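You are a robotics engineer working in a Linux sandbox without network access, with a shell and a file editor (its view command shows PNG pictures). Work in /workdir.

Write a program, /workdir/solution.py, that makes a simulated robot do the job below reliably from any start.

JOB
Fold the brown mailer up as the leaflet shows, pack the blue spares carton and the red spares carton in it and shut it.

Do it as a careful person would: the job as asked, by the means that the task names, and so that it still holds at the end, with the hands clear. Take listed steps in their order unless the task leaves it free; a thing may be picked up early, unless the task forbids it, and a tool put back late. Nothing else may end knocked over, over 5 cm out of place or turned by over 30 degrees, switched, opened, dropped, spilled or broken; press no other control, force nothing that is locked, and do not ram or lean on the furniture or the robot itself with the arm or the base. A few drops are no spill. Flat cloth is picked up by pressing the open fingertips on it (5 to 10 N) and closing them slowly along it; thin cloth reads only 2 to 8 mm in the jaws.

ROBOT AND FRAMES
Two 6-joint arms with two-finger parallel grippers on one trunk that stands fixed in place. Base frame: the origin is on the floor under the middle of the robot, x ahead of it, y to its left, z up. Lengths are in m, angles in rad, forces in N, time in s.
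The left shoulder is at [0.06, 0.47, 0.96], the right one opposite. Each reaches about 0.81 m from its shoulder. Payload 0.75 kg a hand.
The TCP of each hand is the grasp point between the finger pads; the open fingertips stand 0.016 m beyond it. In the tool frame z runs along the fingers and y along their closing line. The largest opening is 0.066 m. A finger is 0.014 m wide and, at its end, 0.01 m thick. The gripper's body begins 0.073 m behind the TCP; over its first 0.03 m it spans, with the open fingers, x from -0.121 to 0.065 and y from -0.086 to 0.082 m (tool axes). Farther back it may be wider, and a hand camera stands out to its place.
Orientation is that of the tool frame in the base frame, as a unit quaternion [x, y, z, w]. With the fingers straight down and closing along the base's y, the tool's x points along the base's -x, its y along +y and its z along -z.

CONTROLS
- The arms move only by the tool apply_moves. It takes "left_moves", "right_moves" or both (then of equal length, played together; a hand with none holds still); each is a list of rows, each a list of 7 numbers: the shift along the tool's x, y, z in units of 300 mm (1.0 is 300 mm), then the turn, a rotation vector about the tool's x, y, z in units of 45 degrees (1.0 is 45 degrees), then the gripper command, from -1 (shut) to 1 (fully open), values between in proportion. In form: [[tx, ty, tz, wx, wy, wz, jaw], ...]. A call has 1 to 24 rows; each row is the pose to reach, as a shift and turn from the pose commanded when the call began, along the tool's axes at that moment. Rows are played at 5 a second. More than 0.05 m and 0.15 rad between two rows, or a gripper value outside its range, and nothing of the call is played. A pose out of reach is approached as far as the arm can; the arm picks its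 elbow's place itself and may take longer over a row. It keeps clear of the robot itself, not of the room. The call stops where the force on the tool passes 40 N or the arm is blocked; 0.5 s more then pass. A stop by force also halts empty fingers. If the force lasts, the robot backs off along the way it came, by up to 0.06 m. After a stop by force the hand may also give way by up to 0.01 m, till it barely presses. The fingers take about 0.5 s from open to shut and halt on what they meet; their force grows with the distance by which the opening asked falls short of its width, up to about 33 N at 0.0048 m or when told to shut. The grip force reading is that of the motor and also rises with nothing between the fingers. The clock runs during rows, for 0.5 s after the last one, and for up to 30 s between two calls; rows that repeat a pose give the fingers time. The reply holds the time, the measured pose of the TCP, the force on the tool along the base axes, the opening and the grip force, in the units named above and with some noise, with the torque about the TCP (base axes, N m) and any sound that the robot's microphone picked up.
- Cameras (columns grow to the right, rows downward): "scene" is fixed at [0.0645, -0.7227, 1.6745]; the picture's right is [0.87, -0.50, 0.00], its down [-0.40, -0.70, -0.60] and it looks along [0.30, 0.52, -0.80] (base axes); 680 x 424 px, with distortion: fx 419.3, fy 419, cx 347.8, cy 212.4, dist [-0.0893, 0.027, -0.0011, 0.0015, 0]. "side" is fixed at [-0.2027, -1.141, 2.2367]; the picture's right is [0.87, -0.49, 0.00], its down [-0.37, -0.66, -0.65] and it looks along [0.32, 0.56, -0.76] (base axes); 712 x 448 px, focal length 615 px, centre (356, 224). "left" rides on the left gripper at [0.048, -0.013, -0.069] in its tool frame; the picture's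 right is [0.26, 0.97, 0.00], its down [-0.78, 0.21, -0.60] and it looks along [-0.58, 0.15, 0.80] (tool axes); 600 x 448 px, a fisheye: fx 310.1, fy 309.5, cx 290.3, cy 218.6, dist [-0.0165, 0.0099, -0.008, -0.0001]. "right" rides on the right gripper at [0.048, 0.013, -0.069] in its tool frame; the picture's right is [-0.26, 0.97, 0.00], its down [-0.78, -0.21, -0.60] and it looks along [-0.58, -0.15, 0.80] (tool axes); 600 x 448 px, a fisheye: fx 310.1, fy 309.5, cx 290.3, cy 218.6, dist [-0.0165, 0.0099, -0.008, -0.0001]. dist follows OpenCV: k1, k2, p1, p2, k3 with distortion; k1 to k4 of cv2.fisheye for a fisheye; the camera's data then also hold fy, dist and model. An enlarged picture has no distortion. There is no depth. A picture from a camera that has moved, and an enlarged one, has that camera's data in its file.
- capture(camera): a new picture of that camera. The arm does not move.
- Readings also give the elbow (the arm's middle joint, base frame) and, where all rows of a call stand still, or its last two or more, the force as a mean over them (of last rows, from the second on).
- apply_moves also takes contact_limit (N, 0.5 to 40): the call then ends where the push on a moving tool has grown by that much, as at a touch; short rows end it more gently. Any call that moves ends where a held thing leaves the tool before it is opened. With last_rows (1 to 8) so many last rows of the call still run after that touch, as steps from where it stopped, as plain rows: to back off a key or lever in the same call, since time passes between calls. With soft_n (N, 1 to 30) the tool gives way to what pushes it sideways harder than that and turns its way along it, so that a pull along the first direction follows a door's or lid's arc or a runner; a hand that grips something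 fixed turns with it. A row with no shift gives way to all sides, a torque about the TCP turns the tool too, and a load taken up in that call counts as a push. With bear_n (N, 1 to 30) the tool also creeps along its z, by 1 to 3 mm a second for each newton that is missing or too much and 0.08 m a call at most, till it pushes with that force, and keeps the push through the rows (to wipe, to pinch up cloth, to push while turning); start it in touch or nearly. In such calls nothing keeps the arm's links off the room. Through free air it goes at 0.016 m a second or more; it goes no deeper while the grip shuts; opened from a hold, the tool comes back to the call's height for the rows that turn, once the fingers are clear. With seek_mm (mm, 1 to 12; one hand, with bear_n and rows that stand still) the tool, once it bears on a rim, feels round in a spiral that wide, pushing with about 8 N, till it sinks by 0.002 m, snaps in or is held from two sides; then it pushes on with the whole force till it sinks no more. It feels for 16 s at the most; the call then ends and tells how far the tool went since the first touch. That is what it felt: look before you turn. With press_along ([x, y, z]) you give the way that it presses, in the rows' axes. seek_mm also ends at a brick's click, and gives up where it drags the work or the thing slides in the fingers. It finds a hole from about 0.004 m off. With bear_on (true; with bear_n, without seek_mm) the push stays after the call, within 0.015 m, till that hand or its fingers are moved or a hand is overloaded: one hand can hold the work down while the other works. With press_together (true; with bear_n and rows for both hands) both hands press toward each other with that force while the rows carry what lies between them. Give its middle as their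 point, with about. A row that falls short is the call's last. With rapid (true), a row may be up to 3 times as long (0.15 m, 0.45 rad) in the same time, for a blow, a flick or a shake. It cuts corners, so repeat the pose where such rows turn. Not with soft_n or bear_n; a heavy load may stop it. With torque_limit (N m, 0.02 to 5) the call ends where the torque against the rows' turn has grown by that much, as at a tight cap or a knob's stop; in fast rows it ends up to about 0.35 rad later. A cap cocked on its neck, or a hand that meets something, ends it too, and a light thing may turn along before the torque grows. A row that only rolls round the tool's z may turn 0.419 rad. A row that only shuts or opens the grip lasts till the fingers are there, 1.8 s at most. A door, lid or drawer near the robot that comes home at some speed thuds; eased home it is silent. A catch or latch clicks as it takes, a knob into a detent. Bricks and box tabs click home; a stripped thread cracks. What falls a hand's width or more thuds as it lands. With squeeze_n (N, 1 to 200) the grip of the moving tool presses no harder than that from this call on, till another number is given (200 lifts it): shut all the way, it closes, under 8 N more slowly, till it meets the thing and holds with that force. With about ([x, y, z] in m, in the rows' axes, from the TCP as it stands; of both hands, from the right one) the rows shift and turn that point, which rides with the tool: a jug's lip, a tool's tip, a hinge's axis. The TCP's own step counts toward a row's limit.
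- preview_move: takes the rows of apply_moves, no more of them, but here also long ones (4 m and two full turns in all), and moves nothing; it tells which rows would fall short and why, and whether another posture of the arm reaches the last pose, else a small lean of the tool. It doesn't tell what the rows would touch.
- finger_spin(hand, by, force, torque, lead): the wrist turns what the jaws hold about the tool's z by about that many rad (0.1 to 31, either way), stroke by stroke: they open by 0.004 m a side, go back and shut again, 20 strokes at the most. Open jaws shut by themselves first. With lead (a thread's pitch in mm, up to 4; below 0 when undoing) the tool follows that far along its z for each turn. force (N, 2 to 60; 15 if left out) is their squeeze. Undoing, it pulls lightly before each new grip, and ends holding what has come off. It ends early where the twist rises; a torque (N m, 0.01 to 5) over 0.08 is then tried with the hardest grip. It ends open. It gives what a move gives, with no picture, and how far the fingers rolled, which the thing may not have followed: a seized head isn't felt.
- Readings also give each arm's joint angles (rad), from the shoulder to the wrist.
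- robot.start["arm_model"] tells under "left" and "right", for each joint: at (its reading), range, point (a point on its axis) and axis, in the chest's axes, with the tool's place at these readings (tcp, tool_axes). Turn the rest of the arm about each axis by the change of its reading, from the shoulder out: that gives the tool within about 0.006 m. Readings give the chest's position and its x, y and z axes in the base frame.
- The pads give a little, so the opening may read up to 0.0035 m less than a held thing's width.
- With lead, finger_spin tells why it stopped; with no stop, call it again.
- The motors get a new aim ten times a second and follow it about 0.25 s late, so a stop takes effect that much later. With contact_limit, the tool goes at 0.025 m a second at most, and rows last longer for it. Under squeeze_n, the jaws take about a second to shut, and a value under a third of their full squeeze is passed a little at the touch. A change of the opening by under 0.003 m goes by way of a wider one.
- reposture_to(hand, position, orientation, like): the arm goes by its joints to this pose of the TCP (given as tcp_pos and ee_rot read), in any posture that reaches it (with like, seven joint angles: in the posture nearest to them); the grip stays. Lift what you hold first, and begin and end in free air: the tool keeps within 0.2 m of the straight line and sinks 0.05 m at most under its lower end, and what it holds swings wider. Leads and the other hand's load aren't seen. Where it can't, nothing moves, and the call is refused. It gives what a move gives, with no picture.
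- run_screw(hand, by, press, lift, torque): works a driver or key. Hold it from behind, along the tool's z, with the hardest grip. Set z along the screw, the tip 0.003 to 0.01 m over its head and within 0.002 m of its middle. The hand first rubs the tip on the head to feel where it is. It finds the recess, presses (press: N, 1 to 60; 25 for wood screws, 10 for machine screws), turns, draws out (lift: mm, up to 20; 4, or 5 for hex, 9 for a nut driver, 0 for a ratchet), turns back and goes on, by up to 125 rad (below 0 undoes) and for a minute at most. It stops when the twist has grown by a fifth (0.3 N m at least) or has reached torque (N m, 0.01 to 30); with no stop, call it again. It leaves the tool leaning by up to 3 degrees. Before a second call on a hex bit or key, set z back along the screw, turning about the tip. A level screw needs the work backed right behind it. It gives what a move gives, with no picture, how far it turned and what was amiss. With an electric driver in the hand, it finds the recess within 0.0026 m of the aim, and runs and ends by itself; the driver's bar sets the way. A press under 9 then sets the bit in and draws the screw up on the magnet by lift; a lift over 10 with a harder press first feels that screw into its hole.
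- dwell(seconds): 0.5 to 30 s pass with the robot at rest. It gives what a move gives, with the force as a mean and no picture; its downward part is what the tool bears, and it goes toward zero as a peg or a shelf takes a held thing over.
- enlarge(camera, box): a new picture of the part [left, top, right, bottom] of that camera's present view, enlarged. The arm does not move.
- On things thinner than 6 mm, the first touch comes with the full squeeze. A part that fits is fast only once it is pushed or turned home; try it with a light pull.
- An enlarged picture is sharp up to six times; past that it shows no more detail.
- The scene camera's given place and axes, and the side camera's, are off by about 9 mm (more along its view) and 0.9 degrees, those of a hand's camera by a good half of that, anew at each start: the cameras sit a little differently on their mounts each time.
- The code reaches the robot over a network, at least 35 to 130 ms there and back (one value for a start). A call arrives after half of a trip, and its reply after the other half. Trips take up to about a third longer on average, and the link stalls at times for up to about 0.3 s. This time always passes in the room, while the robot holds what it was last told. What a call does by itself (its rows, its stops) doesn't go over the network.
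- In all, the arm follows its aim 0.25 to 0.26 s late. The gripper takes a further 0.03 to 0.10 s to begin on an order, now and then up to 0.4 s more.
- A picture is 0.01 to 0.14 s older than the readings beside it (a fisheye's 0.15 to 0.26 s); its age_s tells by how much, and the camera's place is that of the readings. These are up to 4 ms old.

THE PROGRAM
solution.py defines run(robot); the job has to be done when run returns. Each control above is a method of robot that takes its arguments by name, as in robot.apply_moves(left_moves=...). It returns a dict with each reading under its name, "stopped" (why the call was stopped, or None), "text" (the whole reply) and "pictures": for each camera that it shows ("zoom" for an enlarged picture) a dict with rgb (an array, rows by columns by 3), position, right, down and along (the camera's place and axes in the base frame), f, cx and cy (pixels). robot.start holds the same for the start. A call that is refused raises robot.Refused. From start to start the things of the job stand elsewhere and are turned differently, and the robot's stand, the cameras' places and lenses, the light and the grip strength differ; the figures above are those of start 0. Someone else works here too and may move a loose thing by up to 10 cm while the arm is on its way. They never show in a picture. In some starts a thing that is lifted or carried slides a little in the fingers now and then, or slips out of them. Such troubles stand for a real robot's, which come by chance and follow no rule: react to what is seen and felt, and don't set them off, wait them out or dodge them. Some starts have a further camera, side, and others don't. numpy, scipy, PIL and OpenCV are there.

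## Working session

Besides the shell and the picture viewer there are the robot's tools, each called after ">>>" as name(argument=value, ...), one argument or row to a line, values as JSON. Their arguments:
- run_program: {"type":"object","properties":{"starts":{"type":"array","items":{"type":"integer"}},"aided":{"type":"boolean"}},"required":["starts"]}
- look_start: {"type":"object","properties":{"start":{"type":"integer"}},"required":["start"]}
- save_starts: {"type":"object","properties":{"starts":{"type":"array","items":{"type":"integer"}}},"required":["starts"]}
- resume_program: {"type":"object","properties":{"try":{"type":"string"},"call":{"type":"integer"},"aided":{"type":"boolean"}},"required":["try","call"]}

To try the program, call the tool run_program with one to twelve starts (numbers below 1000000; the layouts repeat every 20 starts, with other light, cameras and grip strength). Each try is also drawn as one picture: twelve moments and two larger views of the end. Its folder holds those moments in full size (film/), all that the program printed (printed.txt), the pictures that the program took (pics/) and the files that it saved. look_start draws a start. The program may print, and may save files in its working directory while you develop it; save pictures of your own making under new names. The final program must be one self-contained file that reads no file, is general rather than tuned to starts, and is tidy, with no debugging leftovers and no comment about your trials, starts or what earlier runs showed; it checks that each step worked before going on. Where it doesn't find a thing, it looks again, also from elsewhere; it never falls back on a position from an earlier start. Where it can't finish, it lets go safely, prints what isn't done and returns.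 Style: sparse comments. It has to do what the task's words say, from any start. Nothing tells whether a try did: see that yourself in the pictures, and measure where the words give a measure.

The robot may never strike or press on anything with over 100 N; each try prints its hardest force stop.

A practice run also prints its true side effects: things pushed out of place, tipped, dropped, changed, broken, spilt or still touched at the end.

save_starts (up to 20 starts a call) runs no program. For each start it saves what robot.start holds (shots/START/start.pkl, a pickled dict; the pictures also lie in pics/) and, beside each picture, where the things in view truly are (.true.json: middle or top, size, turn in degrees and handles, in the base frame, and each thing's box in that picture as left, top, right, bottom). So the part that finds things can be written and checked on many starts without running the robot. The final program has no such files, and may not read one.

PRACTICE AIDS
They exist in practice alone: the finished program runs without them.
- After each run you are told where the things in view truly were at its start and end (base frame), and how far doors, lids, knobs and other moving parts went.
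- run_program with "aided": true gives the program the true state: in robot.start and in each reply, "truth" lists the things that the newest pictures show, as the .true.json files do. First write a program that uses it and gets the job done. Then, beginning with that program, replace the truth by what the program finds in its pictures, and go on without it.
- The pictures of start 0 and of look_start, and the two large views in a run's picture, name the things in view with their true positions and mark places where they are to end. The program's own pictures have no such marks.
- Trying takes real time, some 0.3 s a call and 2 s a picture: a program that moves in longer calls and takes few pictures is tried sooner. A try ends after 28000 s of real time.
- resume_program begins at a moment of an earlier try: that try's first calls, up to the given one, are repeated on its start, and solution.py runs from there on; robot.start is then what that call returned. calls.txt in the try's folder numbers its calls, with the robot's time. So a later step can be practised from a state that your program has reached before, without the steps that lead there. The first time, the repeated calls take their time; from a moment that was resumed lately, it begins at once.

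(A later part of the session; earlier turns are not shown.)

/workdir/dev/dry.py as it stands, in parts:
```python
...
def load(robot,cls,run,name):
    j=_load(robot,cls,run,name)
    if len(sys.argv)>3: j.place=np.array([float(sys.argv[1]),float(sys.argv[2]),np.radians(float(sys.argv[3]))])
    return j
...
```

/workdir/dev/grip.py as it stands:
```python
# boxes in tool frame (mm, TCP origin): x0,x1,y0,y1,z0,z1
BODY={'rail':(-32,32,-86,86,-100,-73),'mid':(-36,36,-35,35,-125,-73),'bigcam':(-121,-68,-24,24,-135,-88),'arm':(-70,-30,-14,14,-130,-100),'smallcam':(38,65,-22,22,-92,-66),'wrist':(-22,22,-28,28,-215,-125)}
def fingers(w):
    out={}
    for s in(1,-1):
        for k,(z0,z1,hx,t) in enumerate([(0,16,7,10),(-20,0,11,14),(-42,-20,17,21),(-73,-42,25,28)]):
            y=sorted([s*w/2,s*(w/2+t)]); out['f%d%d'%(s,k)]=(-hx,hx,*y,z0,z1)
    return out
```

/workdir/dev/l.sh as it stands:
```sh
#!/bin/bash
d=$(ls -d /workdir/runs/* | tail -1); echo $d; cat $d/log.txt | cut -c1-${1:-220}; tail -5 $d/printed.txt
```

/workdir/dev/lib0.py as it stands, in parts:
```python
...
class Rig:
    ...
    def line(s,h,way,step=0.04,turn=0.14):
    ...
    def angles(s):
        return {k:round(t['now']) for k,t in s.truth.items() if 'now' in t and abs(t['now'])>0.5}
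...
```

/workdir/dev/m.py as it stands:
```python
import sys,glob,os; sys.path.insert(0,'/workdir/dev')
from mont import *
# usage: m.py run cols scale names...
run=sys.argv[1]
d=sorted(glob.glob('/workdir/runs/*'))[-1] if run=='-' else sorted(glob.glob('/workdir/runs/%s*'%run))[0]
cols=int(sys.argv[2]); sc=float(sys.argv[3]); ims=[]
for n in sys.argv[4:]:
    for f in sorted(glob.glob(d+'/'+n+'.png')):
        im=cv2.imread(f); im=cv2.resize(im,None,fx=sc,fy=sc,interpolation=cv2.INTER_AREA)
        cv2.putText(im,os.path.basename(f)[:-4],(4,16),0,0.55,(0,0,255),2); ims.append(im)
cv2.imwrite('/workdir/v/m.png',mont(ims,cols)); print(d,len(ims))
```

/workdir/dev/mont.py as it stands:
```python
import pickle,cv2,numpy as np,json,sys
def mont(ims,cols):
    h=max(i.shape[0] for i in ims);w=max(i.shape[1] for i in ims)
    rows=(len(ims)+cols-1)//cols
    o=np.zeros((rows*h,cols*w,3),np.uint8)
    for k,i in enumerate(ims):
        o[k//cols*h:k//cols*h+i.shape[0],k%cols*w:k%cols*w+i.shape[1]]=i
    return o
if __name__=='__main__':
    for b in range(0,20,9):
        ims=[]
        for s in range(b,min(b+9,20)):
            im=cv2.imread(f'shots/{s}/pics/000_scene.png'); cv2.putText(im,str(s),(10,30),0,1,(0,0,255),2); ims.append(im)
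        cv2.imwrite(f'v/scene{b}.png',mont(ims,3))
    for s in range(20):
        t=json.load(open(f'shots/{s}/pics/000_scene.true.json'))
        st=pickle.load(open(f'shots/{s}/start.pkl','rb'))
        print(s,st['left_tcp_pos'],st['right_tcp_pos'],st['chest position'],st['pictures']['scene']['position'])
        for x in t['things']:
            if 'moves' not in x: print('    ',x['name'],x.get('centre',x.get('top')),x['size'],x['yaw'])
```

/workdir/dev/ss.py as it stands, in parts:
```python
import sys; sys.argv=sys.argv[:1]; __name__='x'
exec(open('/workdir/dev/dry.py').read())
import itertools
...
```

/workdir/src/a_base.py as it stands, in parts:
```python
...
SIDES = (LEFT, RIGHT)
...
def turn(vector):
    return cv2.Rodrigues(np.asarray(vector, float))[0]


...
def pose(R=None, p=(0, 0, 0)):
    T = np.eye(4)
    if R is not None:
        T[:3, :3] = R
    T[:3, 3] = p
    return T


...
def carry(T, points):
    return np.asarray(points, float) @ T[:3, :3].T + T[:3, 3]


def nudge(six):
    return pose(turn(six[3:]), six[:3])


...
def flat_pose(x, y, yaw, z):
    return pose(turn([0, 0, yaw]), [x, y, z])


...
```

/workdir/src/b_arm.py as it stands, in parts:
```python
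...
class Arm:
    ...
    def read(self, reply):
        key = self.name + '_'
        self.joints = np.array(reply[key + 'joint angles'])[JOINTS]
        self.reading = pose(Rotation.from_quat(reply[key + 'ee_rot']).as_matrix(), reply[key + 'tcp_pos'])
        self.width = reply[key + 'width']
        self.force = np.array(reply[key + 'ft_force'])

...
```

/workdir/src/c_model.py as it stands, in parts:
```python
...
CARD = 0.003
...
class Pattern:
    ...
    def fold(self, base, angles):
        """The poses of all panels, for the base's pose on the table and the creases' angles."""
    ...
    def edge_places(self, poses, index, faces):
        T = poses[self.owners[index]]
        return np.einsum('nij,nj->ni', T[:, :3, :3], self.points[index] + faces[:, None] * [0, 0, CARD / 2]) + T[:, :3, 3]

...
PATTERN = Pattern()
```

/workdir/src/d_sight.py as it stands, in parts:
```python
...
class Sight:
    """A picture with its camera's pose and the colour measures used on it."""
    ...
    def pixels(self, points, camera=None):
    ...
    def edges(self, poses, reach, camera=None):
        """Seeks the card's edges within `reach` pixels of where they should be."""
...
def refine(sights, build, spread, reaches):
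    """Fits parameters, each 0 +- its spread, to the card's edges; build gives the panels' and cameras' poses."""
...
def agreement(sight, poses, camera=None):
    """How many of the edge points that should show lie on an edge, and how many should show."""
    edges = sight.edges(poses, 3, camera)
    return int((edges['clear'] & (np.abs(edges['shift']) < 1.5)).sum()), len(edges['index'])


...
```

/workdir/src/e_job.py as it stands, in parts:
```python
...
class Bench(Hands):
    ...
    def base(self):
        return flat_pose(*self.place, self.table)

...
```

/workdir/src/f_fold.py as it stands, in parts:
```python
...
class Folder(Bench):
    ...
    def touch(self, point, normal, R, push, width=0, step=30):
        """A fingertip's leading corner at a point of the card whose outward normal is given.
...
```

```bash
cd /workdir && dev/l.sh 190 | grep -v '^## w'; python3 dev/m.py - 6 0.4 'w*'
```

```text
/workdir/runs/052_start19
## o15 120 moved [0.0, -0.6, -0.5] [(221, 334), (200, 296)] back 82.19 lBE=-11 lFE=-13 rBE=-11 rFE=-13  | box err -3 2 0.5 tilt 0
   ear l [35.2, 105.1, 26.1] e [1.0, 0.4, 0.8] w 0.0 B=94 lBE=65 lFE=-13 lO=-2 rBE=-11 rFE=-13  | box err -5 2 0.5 tilt 1
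   ear l [63.9, 85.7, 29.6] e [23.9, 26.5, -3.1] w 0.0 B=93 lBE=96 lFE=-13 lO=-2 rBE=-11 rFE=-13 rO=2  | box err 18 -1 -5.5 tilt 2
## o18 132 moved [3.7, -3.6, -0.6] [(176, 342)] back 87.0 B=87 F=86 lFE=-13 rBE=-11 rFE=-13  | box err -3 3 0.1 tilt 0
   ear l [-35.6, 106.5, 24.9] e [-1.0, 1.7, -0.9] w 0.1 F=85 lBE=55 lFE=67 rBE=-11 rFE=-13  | box err -3 3 0.1 tilt 0
   ear l [-43.4, 57.4, 33.1] e [-4.1, -1.2, -0.2] w 0.1 B=87 F=72 lBE=55 lFE=171 rBE=-11 rFE=-13  | box err -3 3 0.1 tilt 0
## o21 142 moved [-0.5, 0.0, -0.2] [(219, 422)] back 86.9 B=87 lBE=55 lFE=99 rBE=-11 rFE=-13  | box err -2 3 0.3 tilt 0
   ear r [33.7, -103.9, 26.3] e [-0.6, 0.7, 1.0] w 0.0 B=92 lBE=55 lFE=99 rBE=66 rFE=-13  | box err -3 4 0.3 tilt 0
   ear r [49.3, -67.7, 31.1] e [9.3, -8.5, -1.6] w 0.0 B=73 Lid=5 lBE=55 lFE=99 rBE=162 rFE=-13  | box err 1 5 1.3 tilt 1
## o24 156 moved [4.4, 2.4, 1.2] [(203, 319)] back 73.6 B=74 F=71 lBE=55 lFE=99 rFE=-13  | box err -4 3 0.2 tilt 0
   ear r [-36.7, -106.4, 29.7] e [1.3, -1.5, 1.1] w 0.1 F=80 lBE=55 lFE=99 rBE=93 rFE=66  | box err -4 3 0.2 tilt 1
   ear r [-44.1, -58.3, 30.7] e [-4.8, 0.3, -2.7] w 0.1 B=74 F=71 lBE=55 lFE=99 rBE=93 rFE=172  | box err -4 3 0.2 tilt 0
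## o27 166 moved [0.1, 0.5, -0.0] [(210, 344)] back 73.7 B=74 F=70 lBE=55 lFE=99 rFE=100  | box err -4 1 0.2 tilt 0
   right r [62.4, -80.4, 39.5] e [1.0, -0.9, -0.2] w 0.0 B=90 lBE=55 lFE=99 rBE=93 rFE=100  | box err -4 2 0.2 tilt 2
## o29 173 moved [-1.6, -0.5, 0.4] [(246, 376)] back 87.4 B=87 F=70 lBE=55 lFE=99 rFE=100  | box err -2 2 -0.2 tilt 0
   right r [-60.3, -85.4, 33.1] e [0.6, -3.9, -3.4] w 0.0 F=91 lBE=55 lFE=99 rBE=93 rFE=99  | box err -2 2 -0.2 tilt 1
## o31 180 moved [1.0, 0.2, -0.3] [(207, 326)] back 87.4 B=87 F=87 lBE=55 lFE=99 rFE=99  | box err -3 1 0.2 tilt 0
## o32 185 moved [0.4, -0.9, -0.0] [(226, 378), (218, 331)] back 87.86 lBE=55 lFE=99 rBE=93 rFE=99  | box err -4 2 0.2 tilt 0
CHECKPOINT up call 185 t 421.3
## o33 189 moved [0.3, 0.8, -0.2] [(174, 296)] back 87.2 B=87 F=87 Lid=6 lBE=55 lFE=99 rBE=93 rFE=99  | box err -4 1 0.4 tilt 0
CHECKPOINT held call 189 t 428.7
   touch r [-22.7, -231.4, 0.8] e [-0.7, -8.4, 0.3] w 0.0 B=87 F=87 Lid=6 lBE=55 lFE=99 rFE=99  | box err -4 1 0.4 tilt 0
   stroke r [-24.8, -164.5, 101.1] e [-2.8, 0.5, -0.1] w 0.0 B=87 F=87 Lid=6 lBE=55 lFE=99 rFE=99 rI=14 rO=43 rTp=16  | box err -4 2 0.4 tilt 0
## o35 197 moved [0.9, 0.6, 0.2] [(116, 289)] back 87.1 B=87 F=87 Lid=6 lBE=55 lFE=99 rBE=93 rFE=99  | box err -5 1 0.2 tilt 0
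CHECKPOINT lifted call 197 t 446.4
   outer up r [-10.5, -91.1, 74.7] e [-2.4, 0.4, -1.7] w 41.6 B=87 F=87 Lid=6 lBE=55 lFE=99 rBE=93 rFE=99 rO=18 rTp=5  | box err -5 1 0.2 tilt 0
   over r [-10.3, -74.8, 55.7] e [-2.2, -0.9, -4.8] w 41.6 B=87 F=87 Lid=6 lBE=55 lFE=99 rBE=93 rFE=99 rO=18 rTp=5  | box err -5 1 0.2 tilt 0
## o38 206 moved [-1.5, -1.4, -0.2] [(211, 349)] back 87.1 B=87 F=87 Lid=6 lFE=99 rBE=93 rFE=99 rO=18 rTp=5  | box err -3 2 0.4 tilt 0
CHECKPOINT over call 206 t 463.3
   pinch r [-14.2, -76.8, 46.0] e [-0.2, -2.8, -6.3] w 41.6 B=87 F=87 Lid=6 lFE=99 rBE=93 rFE=99 rO=18 rTp=5  | box err -3 2 0.4 tilt 0
   pinch r [-16.0, -77.2, 37.2] e [-2.0, -3.2, -6.4] w 41.6 B=87 F=87 Lid=6 lFE=99 rBE=93 rFE=99 rO=18 rTp=5  | box err -3 2 0.4 tilt 0
   pinch r [-15.9, -79.0, 30.2] e [-1.9, -3.5, -5.1] w 38.6 B=87 F=87 Lid=6 lFE=99 rBE=93 rFE=99 rO=18 rTp=5  | box err -3 2 0.4 tilt 0
   pinch r [-16.5, -81.0, 21.4] e [-2.5, -3.0, -5.4] w 33.9 B=87 F=87 Lid=6 lFE=99 rBE=93 rFE=99 rO=18 rTp=5  | box err -3 2 0.4 tilt 0
   pinch r [-16.3, -83.8, 13.1] e [-2.3, -2.8, -5.9] w 27.5 B=87 F=87 Lid=6 lFE=99 rBE=93 rFE=99 rO=18 rTp=5  | box err -3 2 0.4 tilt 0
   pinch r [-16.6, -88.6, 8.3] e [-2.6, -3.6, -7.7] w 19.6 B=87 F=87 Lid=6 lFE=99 rBE=93 rFE=99 rO=14 rTp=5  | box err -3 2 0.4 tilt 0
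   pinch r [-14.8, -89.0, 11.5] e [-0.8, -1.0, -4.5] w 13.7 B=87 F=87 Lid=6 lFE=99 rBE=93 rFE=97 rO=14 rTp=5  | box err -3 2 0.4 tilt 0
   pinch r [-16.6, -92.0, 10.9] e [-2.6, -2.0, -5.1] w 7.3 B=87 F=87 Lid=6 lFE=99 rBE=93 rFE=90 rO=14 rTp=5  | box err -3 2 0.4 tilt 0
## o47 227 moved [-0.1, -0.5, 0.0] [(255, 381), (226, 334)] back 86.44 lBE=55 lFE=99 rBE=93 rFE=90 rO=14 rTp=5  | box err -3 3 0.3 tilt 0
CHECKPOINT right call 227 t 479.9
/workdir/runs/052_start19 33
```

View /workdir/v/m.png

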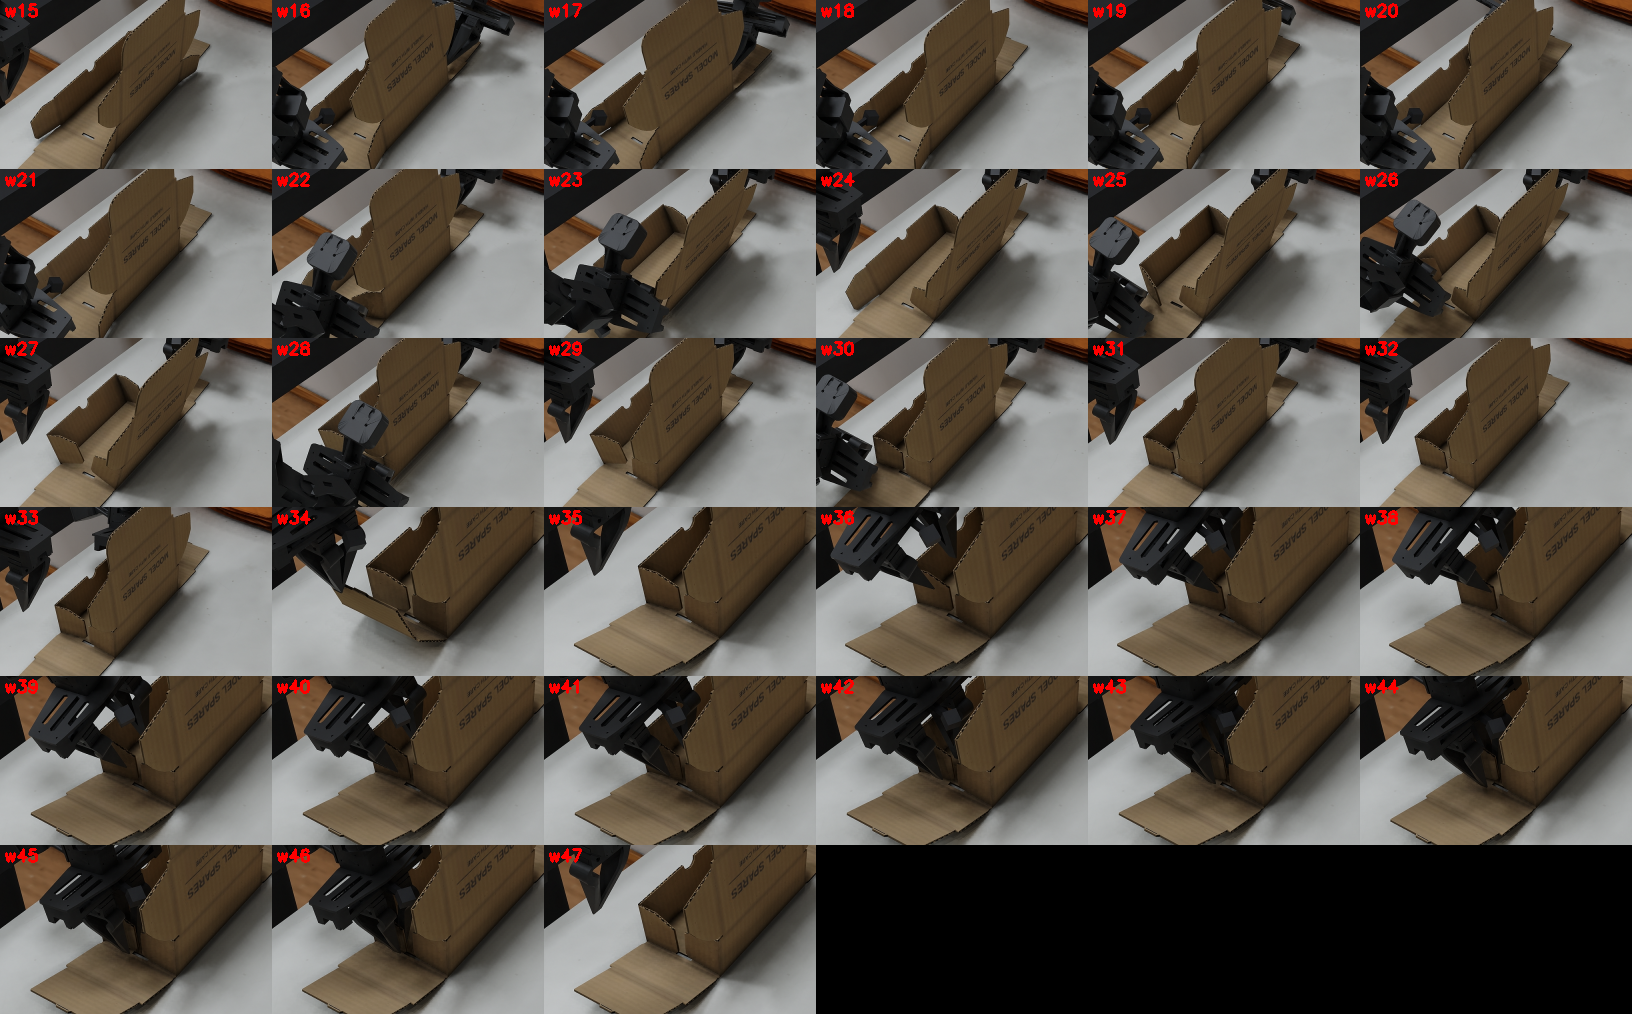

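```bash
cd /workdir
cat > dev/vv.py <<'E'
import sys; _argv=sys.argv; sys.argv=sys.argv[:1]; __name__='x'
exec(open('/workdir/dev/dry.py').read())
import glob
def case(run,f):
    S,ang,place,table,truth=pickle.load(open(glob.glob('/workdir/runs/%s*/%s.pkl'%(run,f))[0],'rb')); ss=[]
    for lens,P in S:
        s=Sight(lens); s.pose=P; ss.append(s)
    return ss,ang,place,table,truth
def overlay(s,poses,k=2,crop=None):
    im=cv2.resize(s.lens['rgb'][:,:,::-1],None,fx=k,fy=k,interpolation=cv2.INTER_CUBIC); e=s.edges(poses,3)
    P=s.pixels(PATTERN.edge_places(poses,e['index'],e['faces'])); ok=e['clear']&(np.abs(e['shift'])<1.5)
    for p,g in zip(P,ok): cv2.circle(im,(int((p[0]+.5)*k),int((p[1]+.5)*k)),1,(0,255,0) if g else (0,0,255),-1)
    lo=np.maximum((P.min(0)-15)*k,0).astype(int); hi=((P.max(0)+15)*k).astype(int)
    return im[lo[1]:hi[1],lo[0]:hi[0]]
def hcat(ims):
    H=max(i.shape[0] for i in ims); return np.hstack([cv2.copyMakeBorder(i,0,H-i.shape[0],0,4,0) for i in ims])
E
cat > dev/t17.py <<'E'
exec(open('/workdir/dev/vv.py').read())
ss,ang,place,table,truth=case('052','o32')
ang.update({'lid':5,'front':87,'back':87,('back ear',1):55,('front ear',1):99,('front ear',-1):99,('back ear',-1):93})
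x,_=refine(ss,lambda x:(PATTERN.fold(flat_pose(*(place+x),table),ang),[None]*2),[.01,.01,.08],(12,8,5,3))
poses=PATTERN.fold(flat_pose(*(place+x),table),ang)
cv2.imwrite('/workdir/v/m.png',hcat([overlay(s,poses,2.4) for s in ss]))
print({k:(t['centre'],t.get('now')) for k,t in truth.items() if 'now' in t or k=='brownmailer'})
E
python3 dev/t17.py
```

```text
{'brownmailer': ([0.382, 0.068, 0.742], None), 'rW': ([0.44, -0.031, 0.85], 0.9), 'lW': ([0.425, 0.175, 0.85], 0.0), 'rI': ([0.396, -0.117, 0.742], 0.2), 'lI': ([0.368, 0.254, 0.741], 0.4), 'rTp': ([0.394, -0.086, 0.742], -0.2), 'rFE': ([0.358, -0.02, 0.77], 99.4), 'lBE': ([0.409, 0.174, 0.77], 54.6), 'lTp': ([0.371, 0.223, 0.742], -0.4), 'lFE': ([0.345, 0.152, 0.77], 98.6), 'rBE': ([0.419, -0.018, 0.77], 93.1), 'rO': ([0.391, -0.054, 0.742], 0.0), 'lO': ([0.373, 0.191, 0.742], 0.0)}
```

View /workdir/v/m.png

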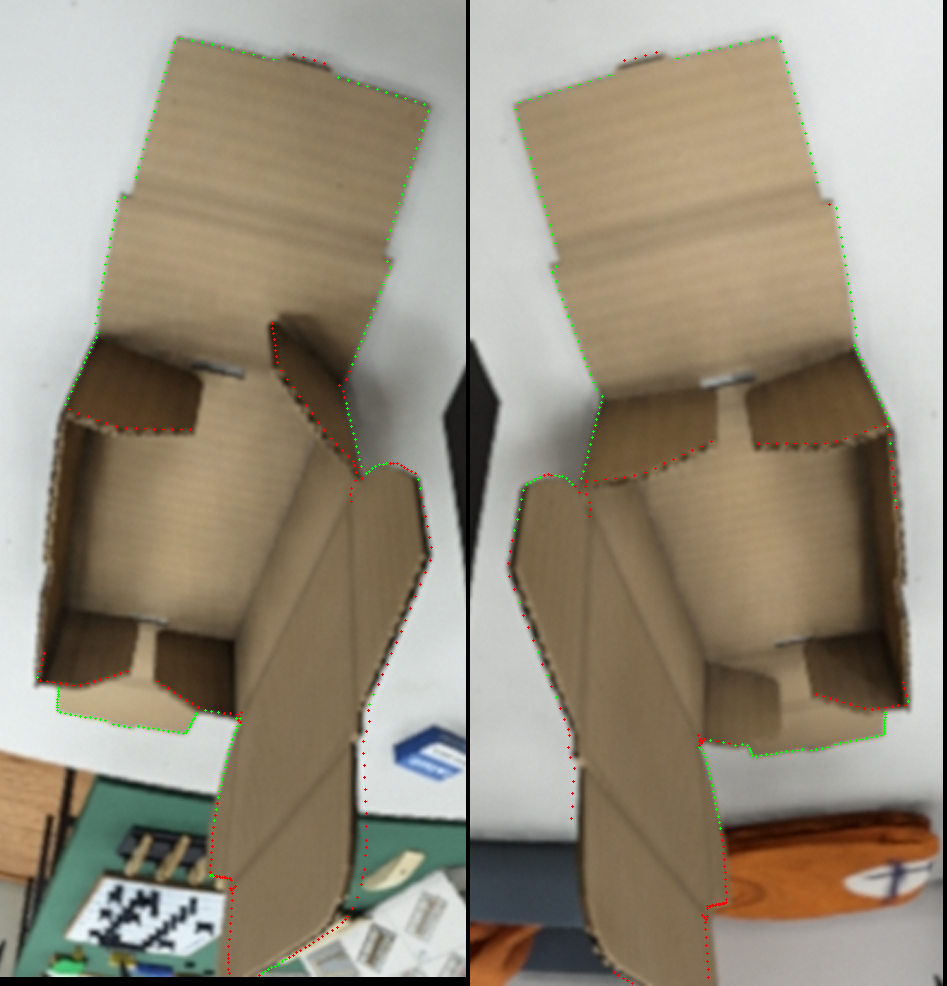

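```bash
cd /workdir && cat > dev/t18.py <<'E'
exec(open('/workdir/dev/vv.py').read())
def fold(base,angles,pz,dh):
    poses={None:base@pose(p=(0,0,CARD/2))}
    for name,parent,way,crease,_ in PATTERN.panels:
        poses[name]=poses[parent]
        if angles.get(name):
            R=turn(np.array([way[1],-way[0],0])*np.radians(angles[name])); k=name if isinstance(name,str) else name[0][-3:]
            pivot=np.array([*way,0])*(crease+dh.get(k,0))/1000+[0,0,pz/1000]
            poses[name]=poses[parent]@pose(R,pivot-R@pivot)
    return np.array([poses[n] for n in PATTERN.names])
for run,f,fix in (('052','o32',{'front':87,'back':87.3,'lid':5.5,'tuck':1}),('052','o47',{'front':87,'back':87.3,'lid':5.5,'tuck':1}),('050','o35',{'front':87,'back':87.3,'lid':5,'tuck':1}),('050','o13',{'front':87,'back':86,'lid':5,'tuck':1}),('049','o43',{'front':84,'back':52,'lid':1,'tuck':1})):
    ss,ang,place,table,truth=case(run,f); ang.update(fix); names=['back','lid','tuck']
    def build(x): return fold(flat_pose(*(place+x[:3]),table),{**ang,**{n:ang[n]+a for n,a in zip(names,x[3:6])}},x[6],dict(zip(('front','back','ear','lid'),x[7:11]))),[s.pose@nudge(x[11+6*k:17+6*k]) for k,s in enumerate(ss)]
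    x,info=refine(ss,build,[.01,.01,.08,1,1,1,2,2,2,2,2]+([.002]*3+[.01]*3)*2,(12,8,5,3,3,3))
    P,C=build(x); print(run,f,x[3:11].round(1),np.sqrt(np.diag(np.linalg.inv(info)))[3:11].round(1),[agreement(s,P,c) for s,c in zip(ss,C)]); print('    cams',(x[11:].reshape(2,6)*([1000]*3+[57.3]*3)).round(1).tolist())
E
python3 dev/t18.py
```

```text
052 o32 [ 0.5  0.1 -0.2  1.2  0.2 -0.3 -0.3 -0.2] [0.5 0.6 0.6 0.3 0.4 0.4 0.3 1.9] [(259, 370), (246, 338)]
    cams [[0.1, -0.1, 0.4, 0.0, -0.1, -0.2], [0.2, 0.4, -0.3, 0.1, 0.1, 0.1]]
052 o47 [ 0.2 -0.2 -0.1  1.3  0.5 -0.3 -0.7 -0.4] [0.5 0.6 0.6 0.3 0.4 0.4 0.3 1.9] [(281, 382), (250, 334)]
    cams [[0.0, -0.3, 0.4, -0.0, -0.1, -0.1], [-0.0, 0.2, -0.3, 0.1, 0.1, 0.1]]
050 o35 [-0.1  0.3  0.1  0.8 -1.1 -0.5 -0.4  0. ] [0.6 0.6 0.5 0.3 0.4 0.5 0.4 2. ] [(260, 345), (229, 313)]
    cams [[0.2, -0.4, 0.3, 0.0, -0.0, -0.1], [0.1, 0.0, -0.3, 0.0, 0.0, -0.0]]
050 o13 [ 0.4 -0.1  0.1  1.2  0.7 -0.3 -0.1 -0.6] [0.5 0.5 0.5 0.3 0.5 0.4 1.1 1.9] [(338, 402), (301, 379)]
    cams [[0.1, -0.0, 0.0, 0.1, -0.3, -0.3], [-0.1, 0.3, -0.5, 0.1, 0.2, 0.3]]
049 o43 [-0.1 -0.  -0.4  1.1  0.7  0.4 -0.9 -0.1] [0.6 0.6 0.9 0.3 0.5 0.7 0.4 2. ] [(235, 271), (241, 280)]
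    cams [[0.2, -0.2, -0.1, 0.1, -0.1, -0.2], [0.0, -0.5, 0.2, -0.0, 0.0, 0.0]]
```

```bash
cd /workdir && cat > dev/t19.py <<'E'
exec(open('/workdir/dev/vv.py').read())
ims=[]
for run,f in (('048','o05'),):
    ss,ang,place,table,truth=case(run,f); ang['back']=24
    for s,side in zip(ss,SIDES):
        x,_=refine([s],lambda x:(PATTERN.fold(flat_pose(*place,table),ang),[s.pose@nudge(x)]),[.01]*3+[.05]*3,(12,8,5,3,3)); cam=s.pose@nudge(x)
        vs=np.arange(70,225,.125); us=np.arange(-60,15,.125)
        G=np.stack([*np.meshgrid(us,vs*side,indexing='ij'),np.full((len(us),len(vs)),3)],-1)/1000
        px=s.pixels(carry(flat_pose(*place,table),G),cam).astype(np.float32)
        im=cv2.remap(s.lens['rgb'][:,:,::-1],px[...,0],px[...,1],cv2.INTER_CUBIC)
        for v in range(70,225,5): cv2.line(im,(int((v-70)*8),0),(int((v-70)*8),14 if v%10 else 28),(0,0,255),1); v%10 or cv2.putText(im,str(v),(int((v-70)*8)-14,42),0,.45,(0,0,255),1)
        ims.append(im[:]); g=im.mean(2); p=g[440:520].mean(0); k=p[:240].argmax(); print('slot',vs[:240][p[:240]>(p[k]+np.median(p))/2][[0,-1]])
cv2.imwrite('/workdir/v/m.png',np.vstack(ims)[::1])
E
python3 dev/t19.py
```

```text
slot [86.75 89.5 ]
slot [87.   89.25]
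```

View /workdir/v/m.png

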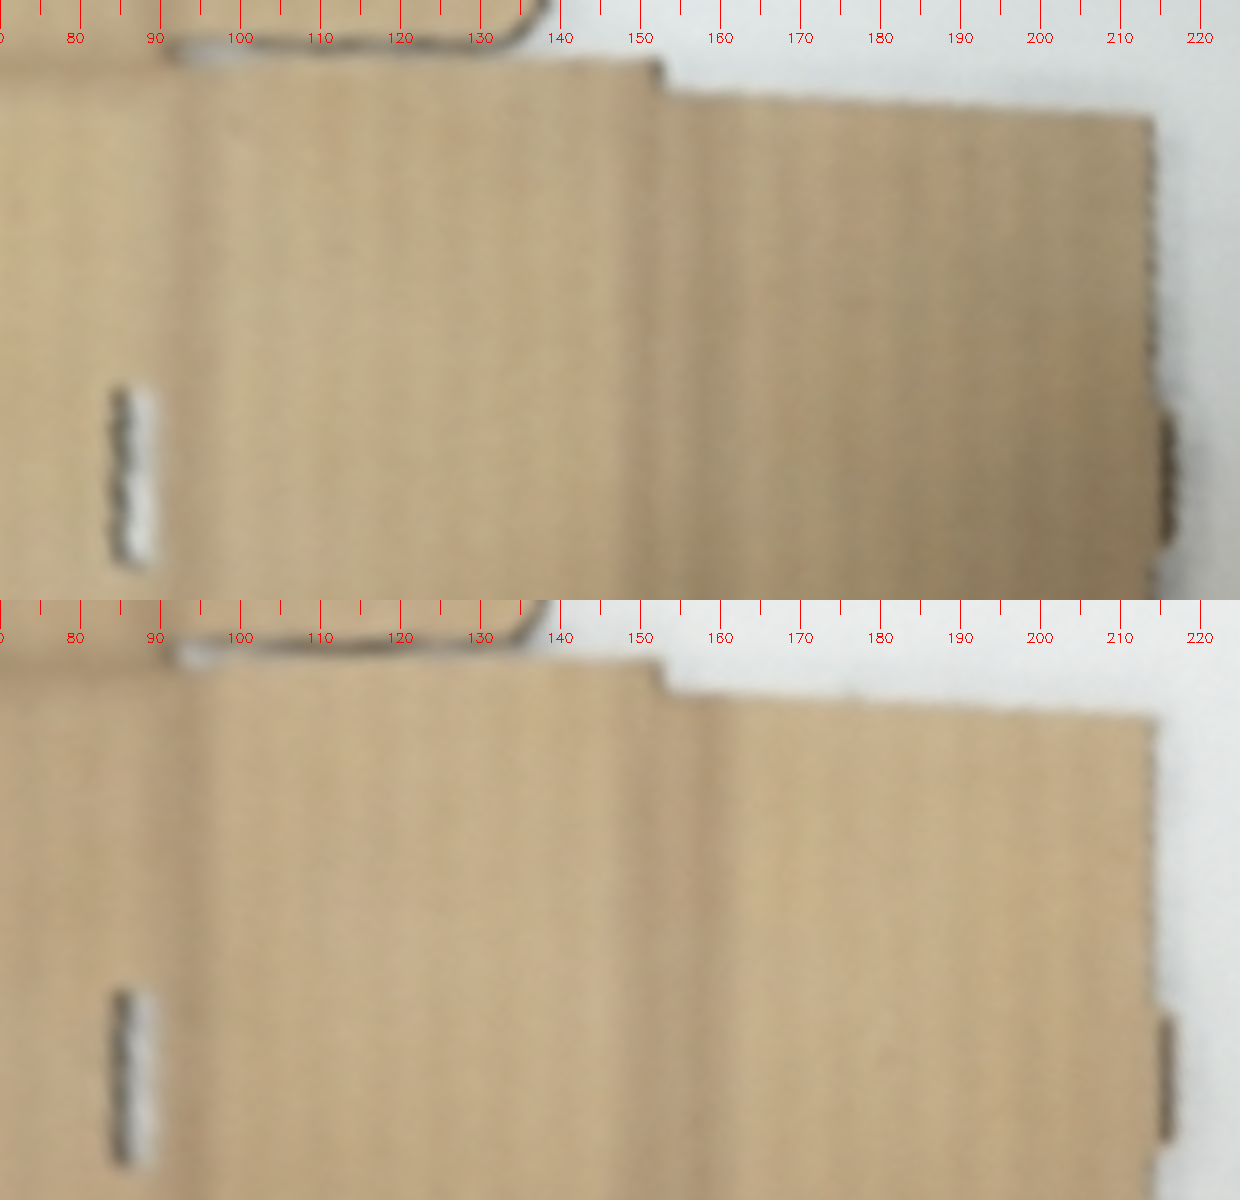

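```bash
cd /workdir && ls && ls src dev && wc -l src/*.py dev/*.py
```

```text
dev
pics
runs
shots
solution.py
src
start0
v
dev:
dry.py
e1.py
e2.py
e3.py
e4.py
f.py
geom.py
grip.py
h.py
l.sh
lib0.py
lib1.py
lib2.py
m.py
mk.sh
mont.py
rect.py
ss.py
t1.py
t10.py
t11.py
t12.py
t13.py
t14.py
t15.py
t16.py
t17.py
t18.py
t19.py
t2.py
t3.py
t4.py
t5.py
t6.py
t7.py
t8.py
t9.py
vv.py
x1.py
x2.py
x3.py
x4.py
x5.py
x6.py

src:
a_base.py
b_arm.py
c_model.py
d_sight.py
e_job.py
f_fold.py
    89 src/a_base.py
   201 src/b_arm.py
   106 src/c_model.py
   141 src/d_sight.py
   135 src/e_job.py
   278 src/f_fold.py
    60 dev/dry.py
    14 dev/e1.py
    14 dev/e2.py
    15 dev/e3.py
    32 dev/e4.py
    15 dev/f.py
    20 dev/geom.py
     8 dev/grip.py
    96 dev/h.py
   107 dev/lib0.py
    45 dev/lib1.py
    48 dev/lib2.py
    11 dev/m.py
    20 dev/mont.py
    15 dev/rect.py
    12 dev/ss.py
    15 dev/t1.py
    17 dev/t10.py
    34 dev/t11.py
    21 dev/t12.py
    11 dev/t13.py
    22 dev/t14.py
    14 dev/t15.py
    16 dev/t16.py
     7 dev/t17.py
    15 dev/t18.py
    13 dev/t19.py
    14 dev/t2.py
    30 dev/t3.py
    15 dev/t4.py
     9 dev/t5.py
    12 dev/t6.py
    16 dev/t7.py
    11 dev/t8.py
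    19 dev/t9.py
    16 dev/vv.py
    11 dev/x1.py
    12 dev/x2.py
    21 dev/x3.py
    14 dev/x4.py
    19 dev/x5.py
     6 dev/x6.py
  1892 total
```

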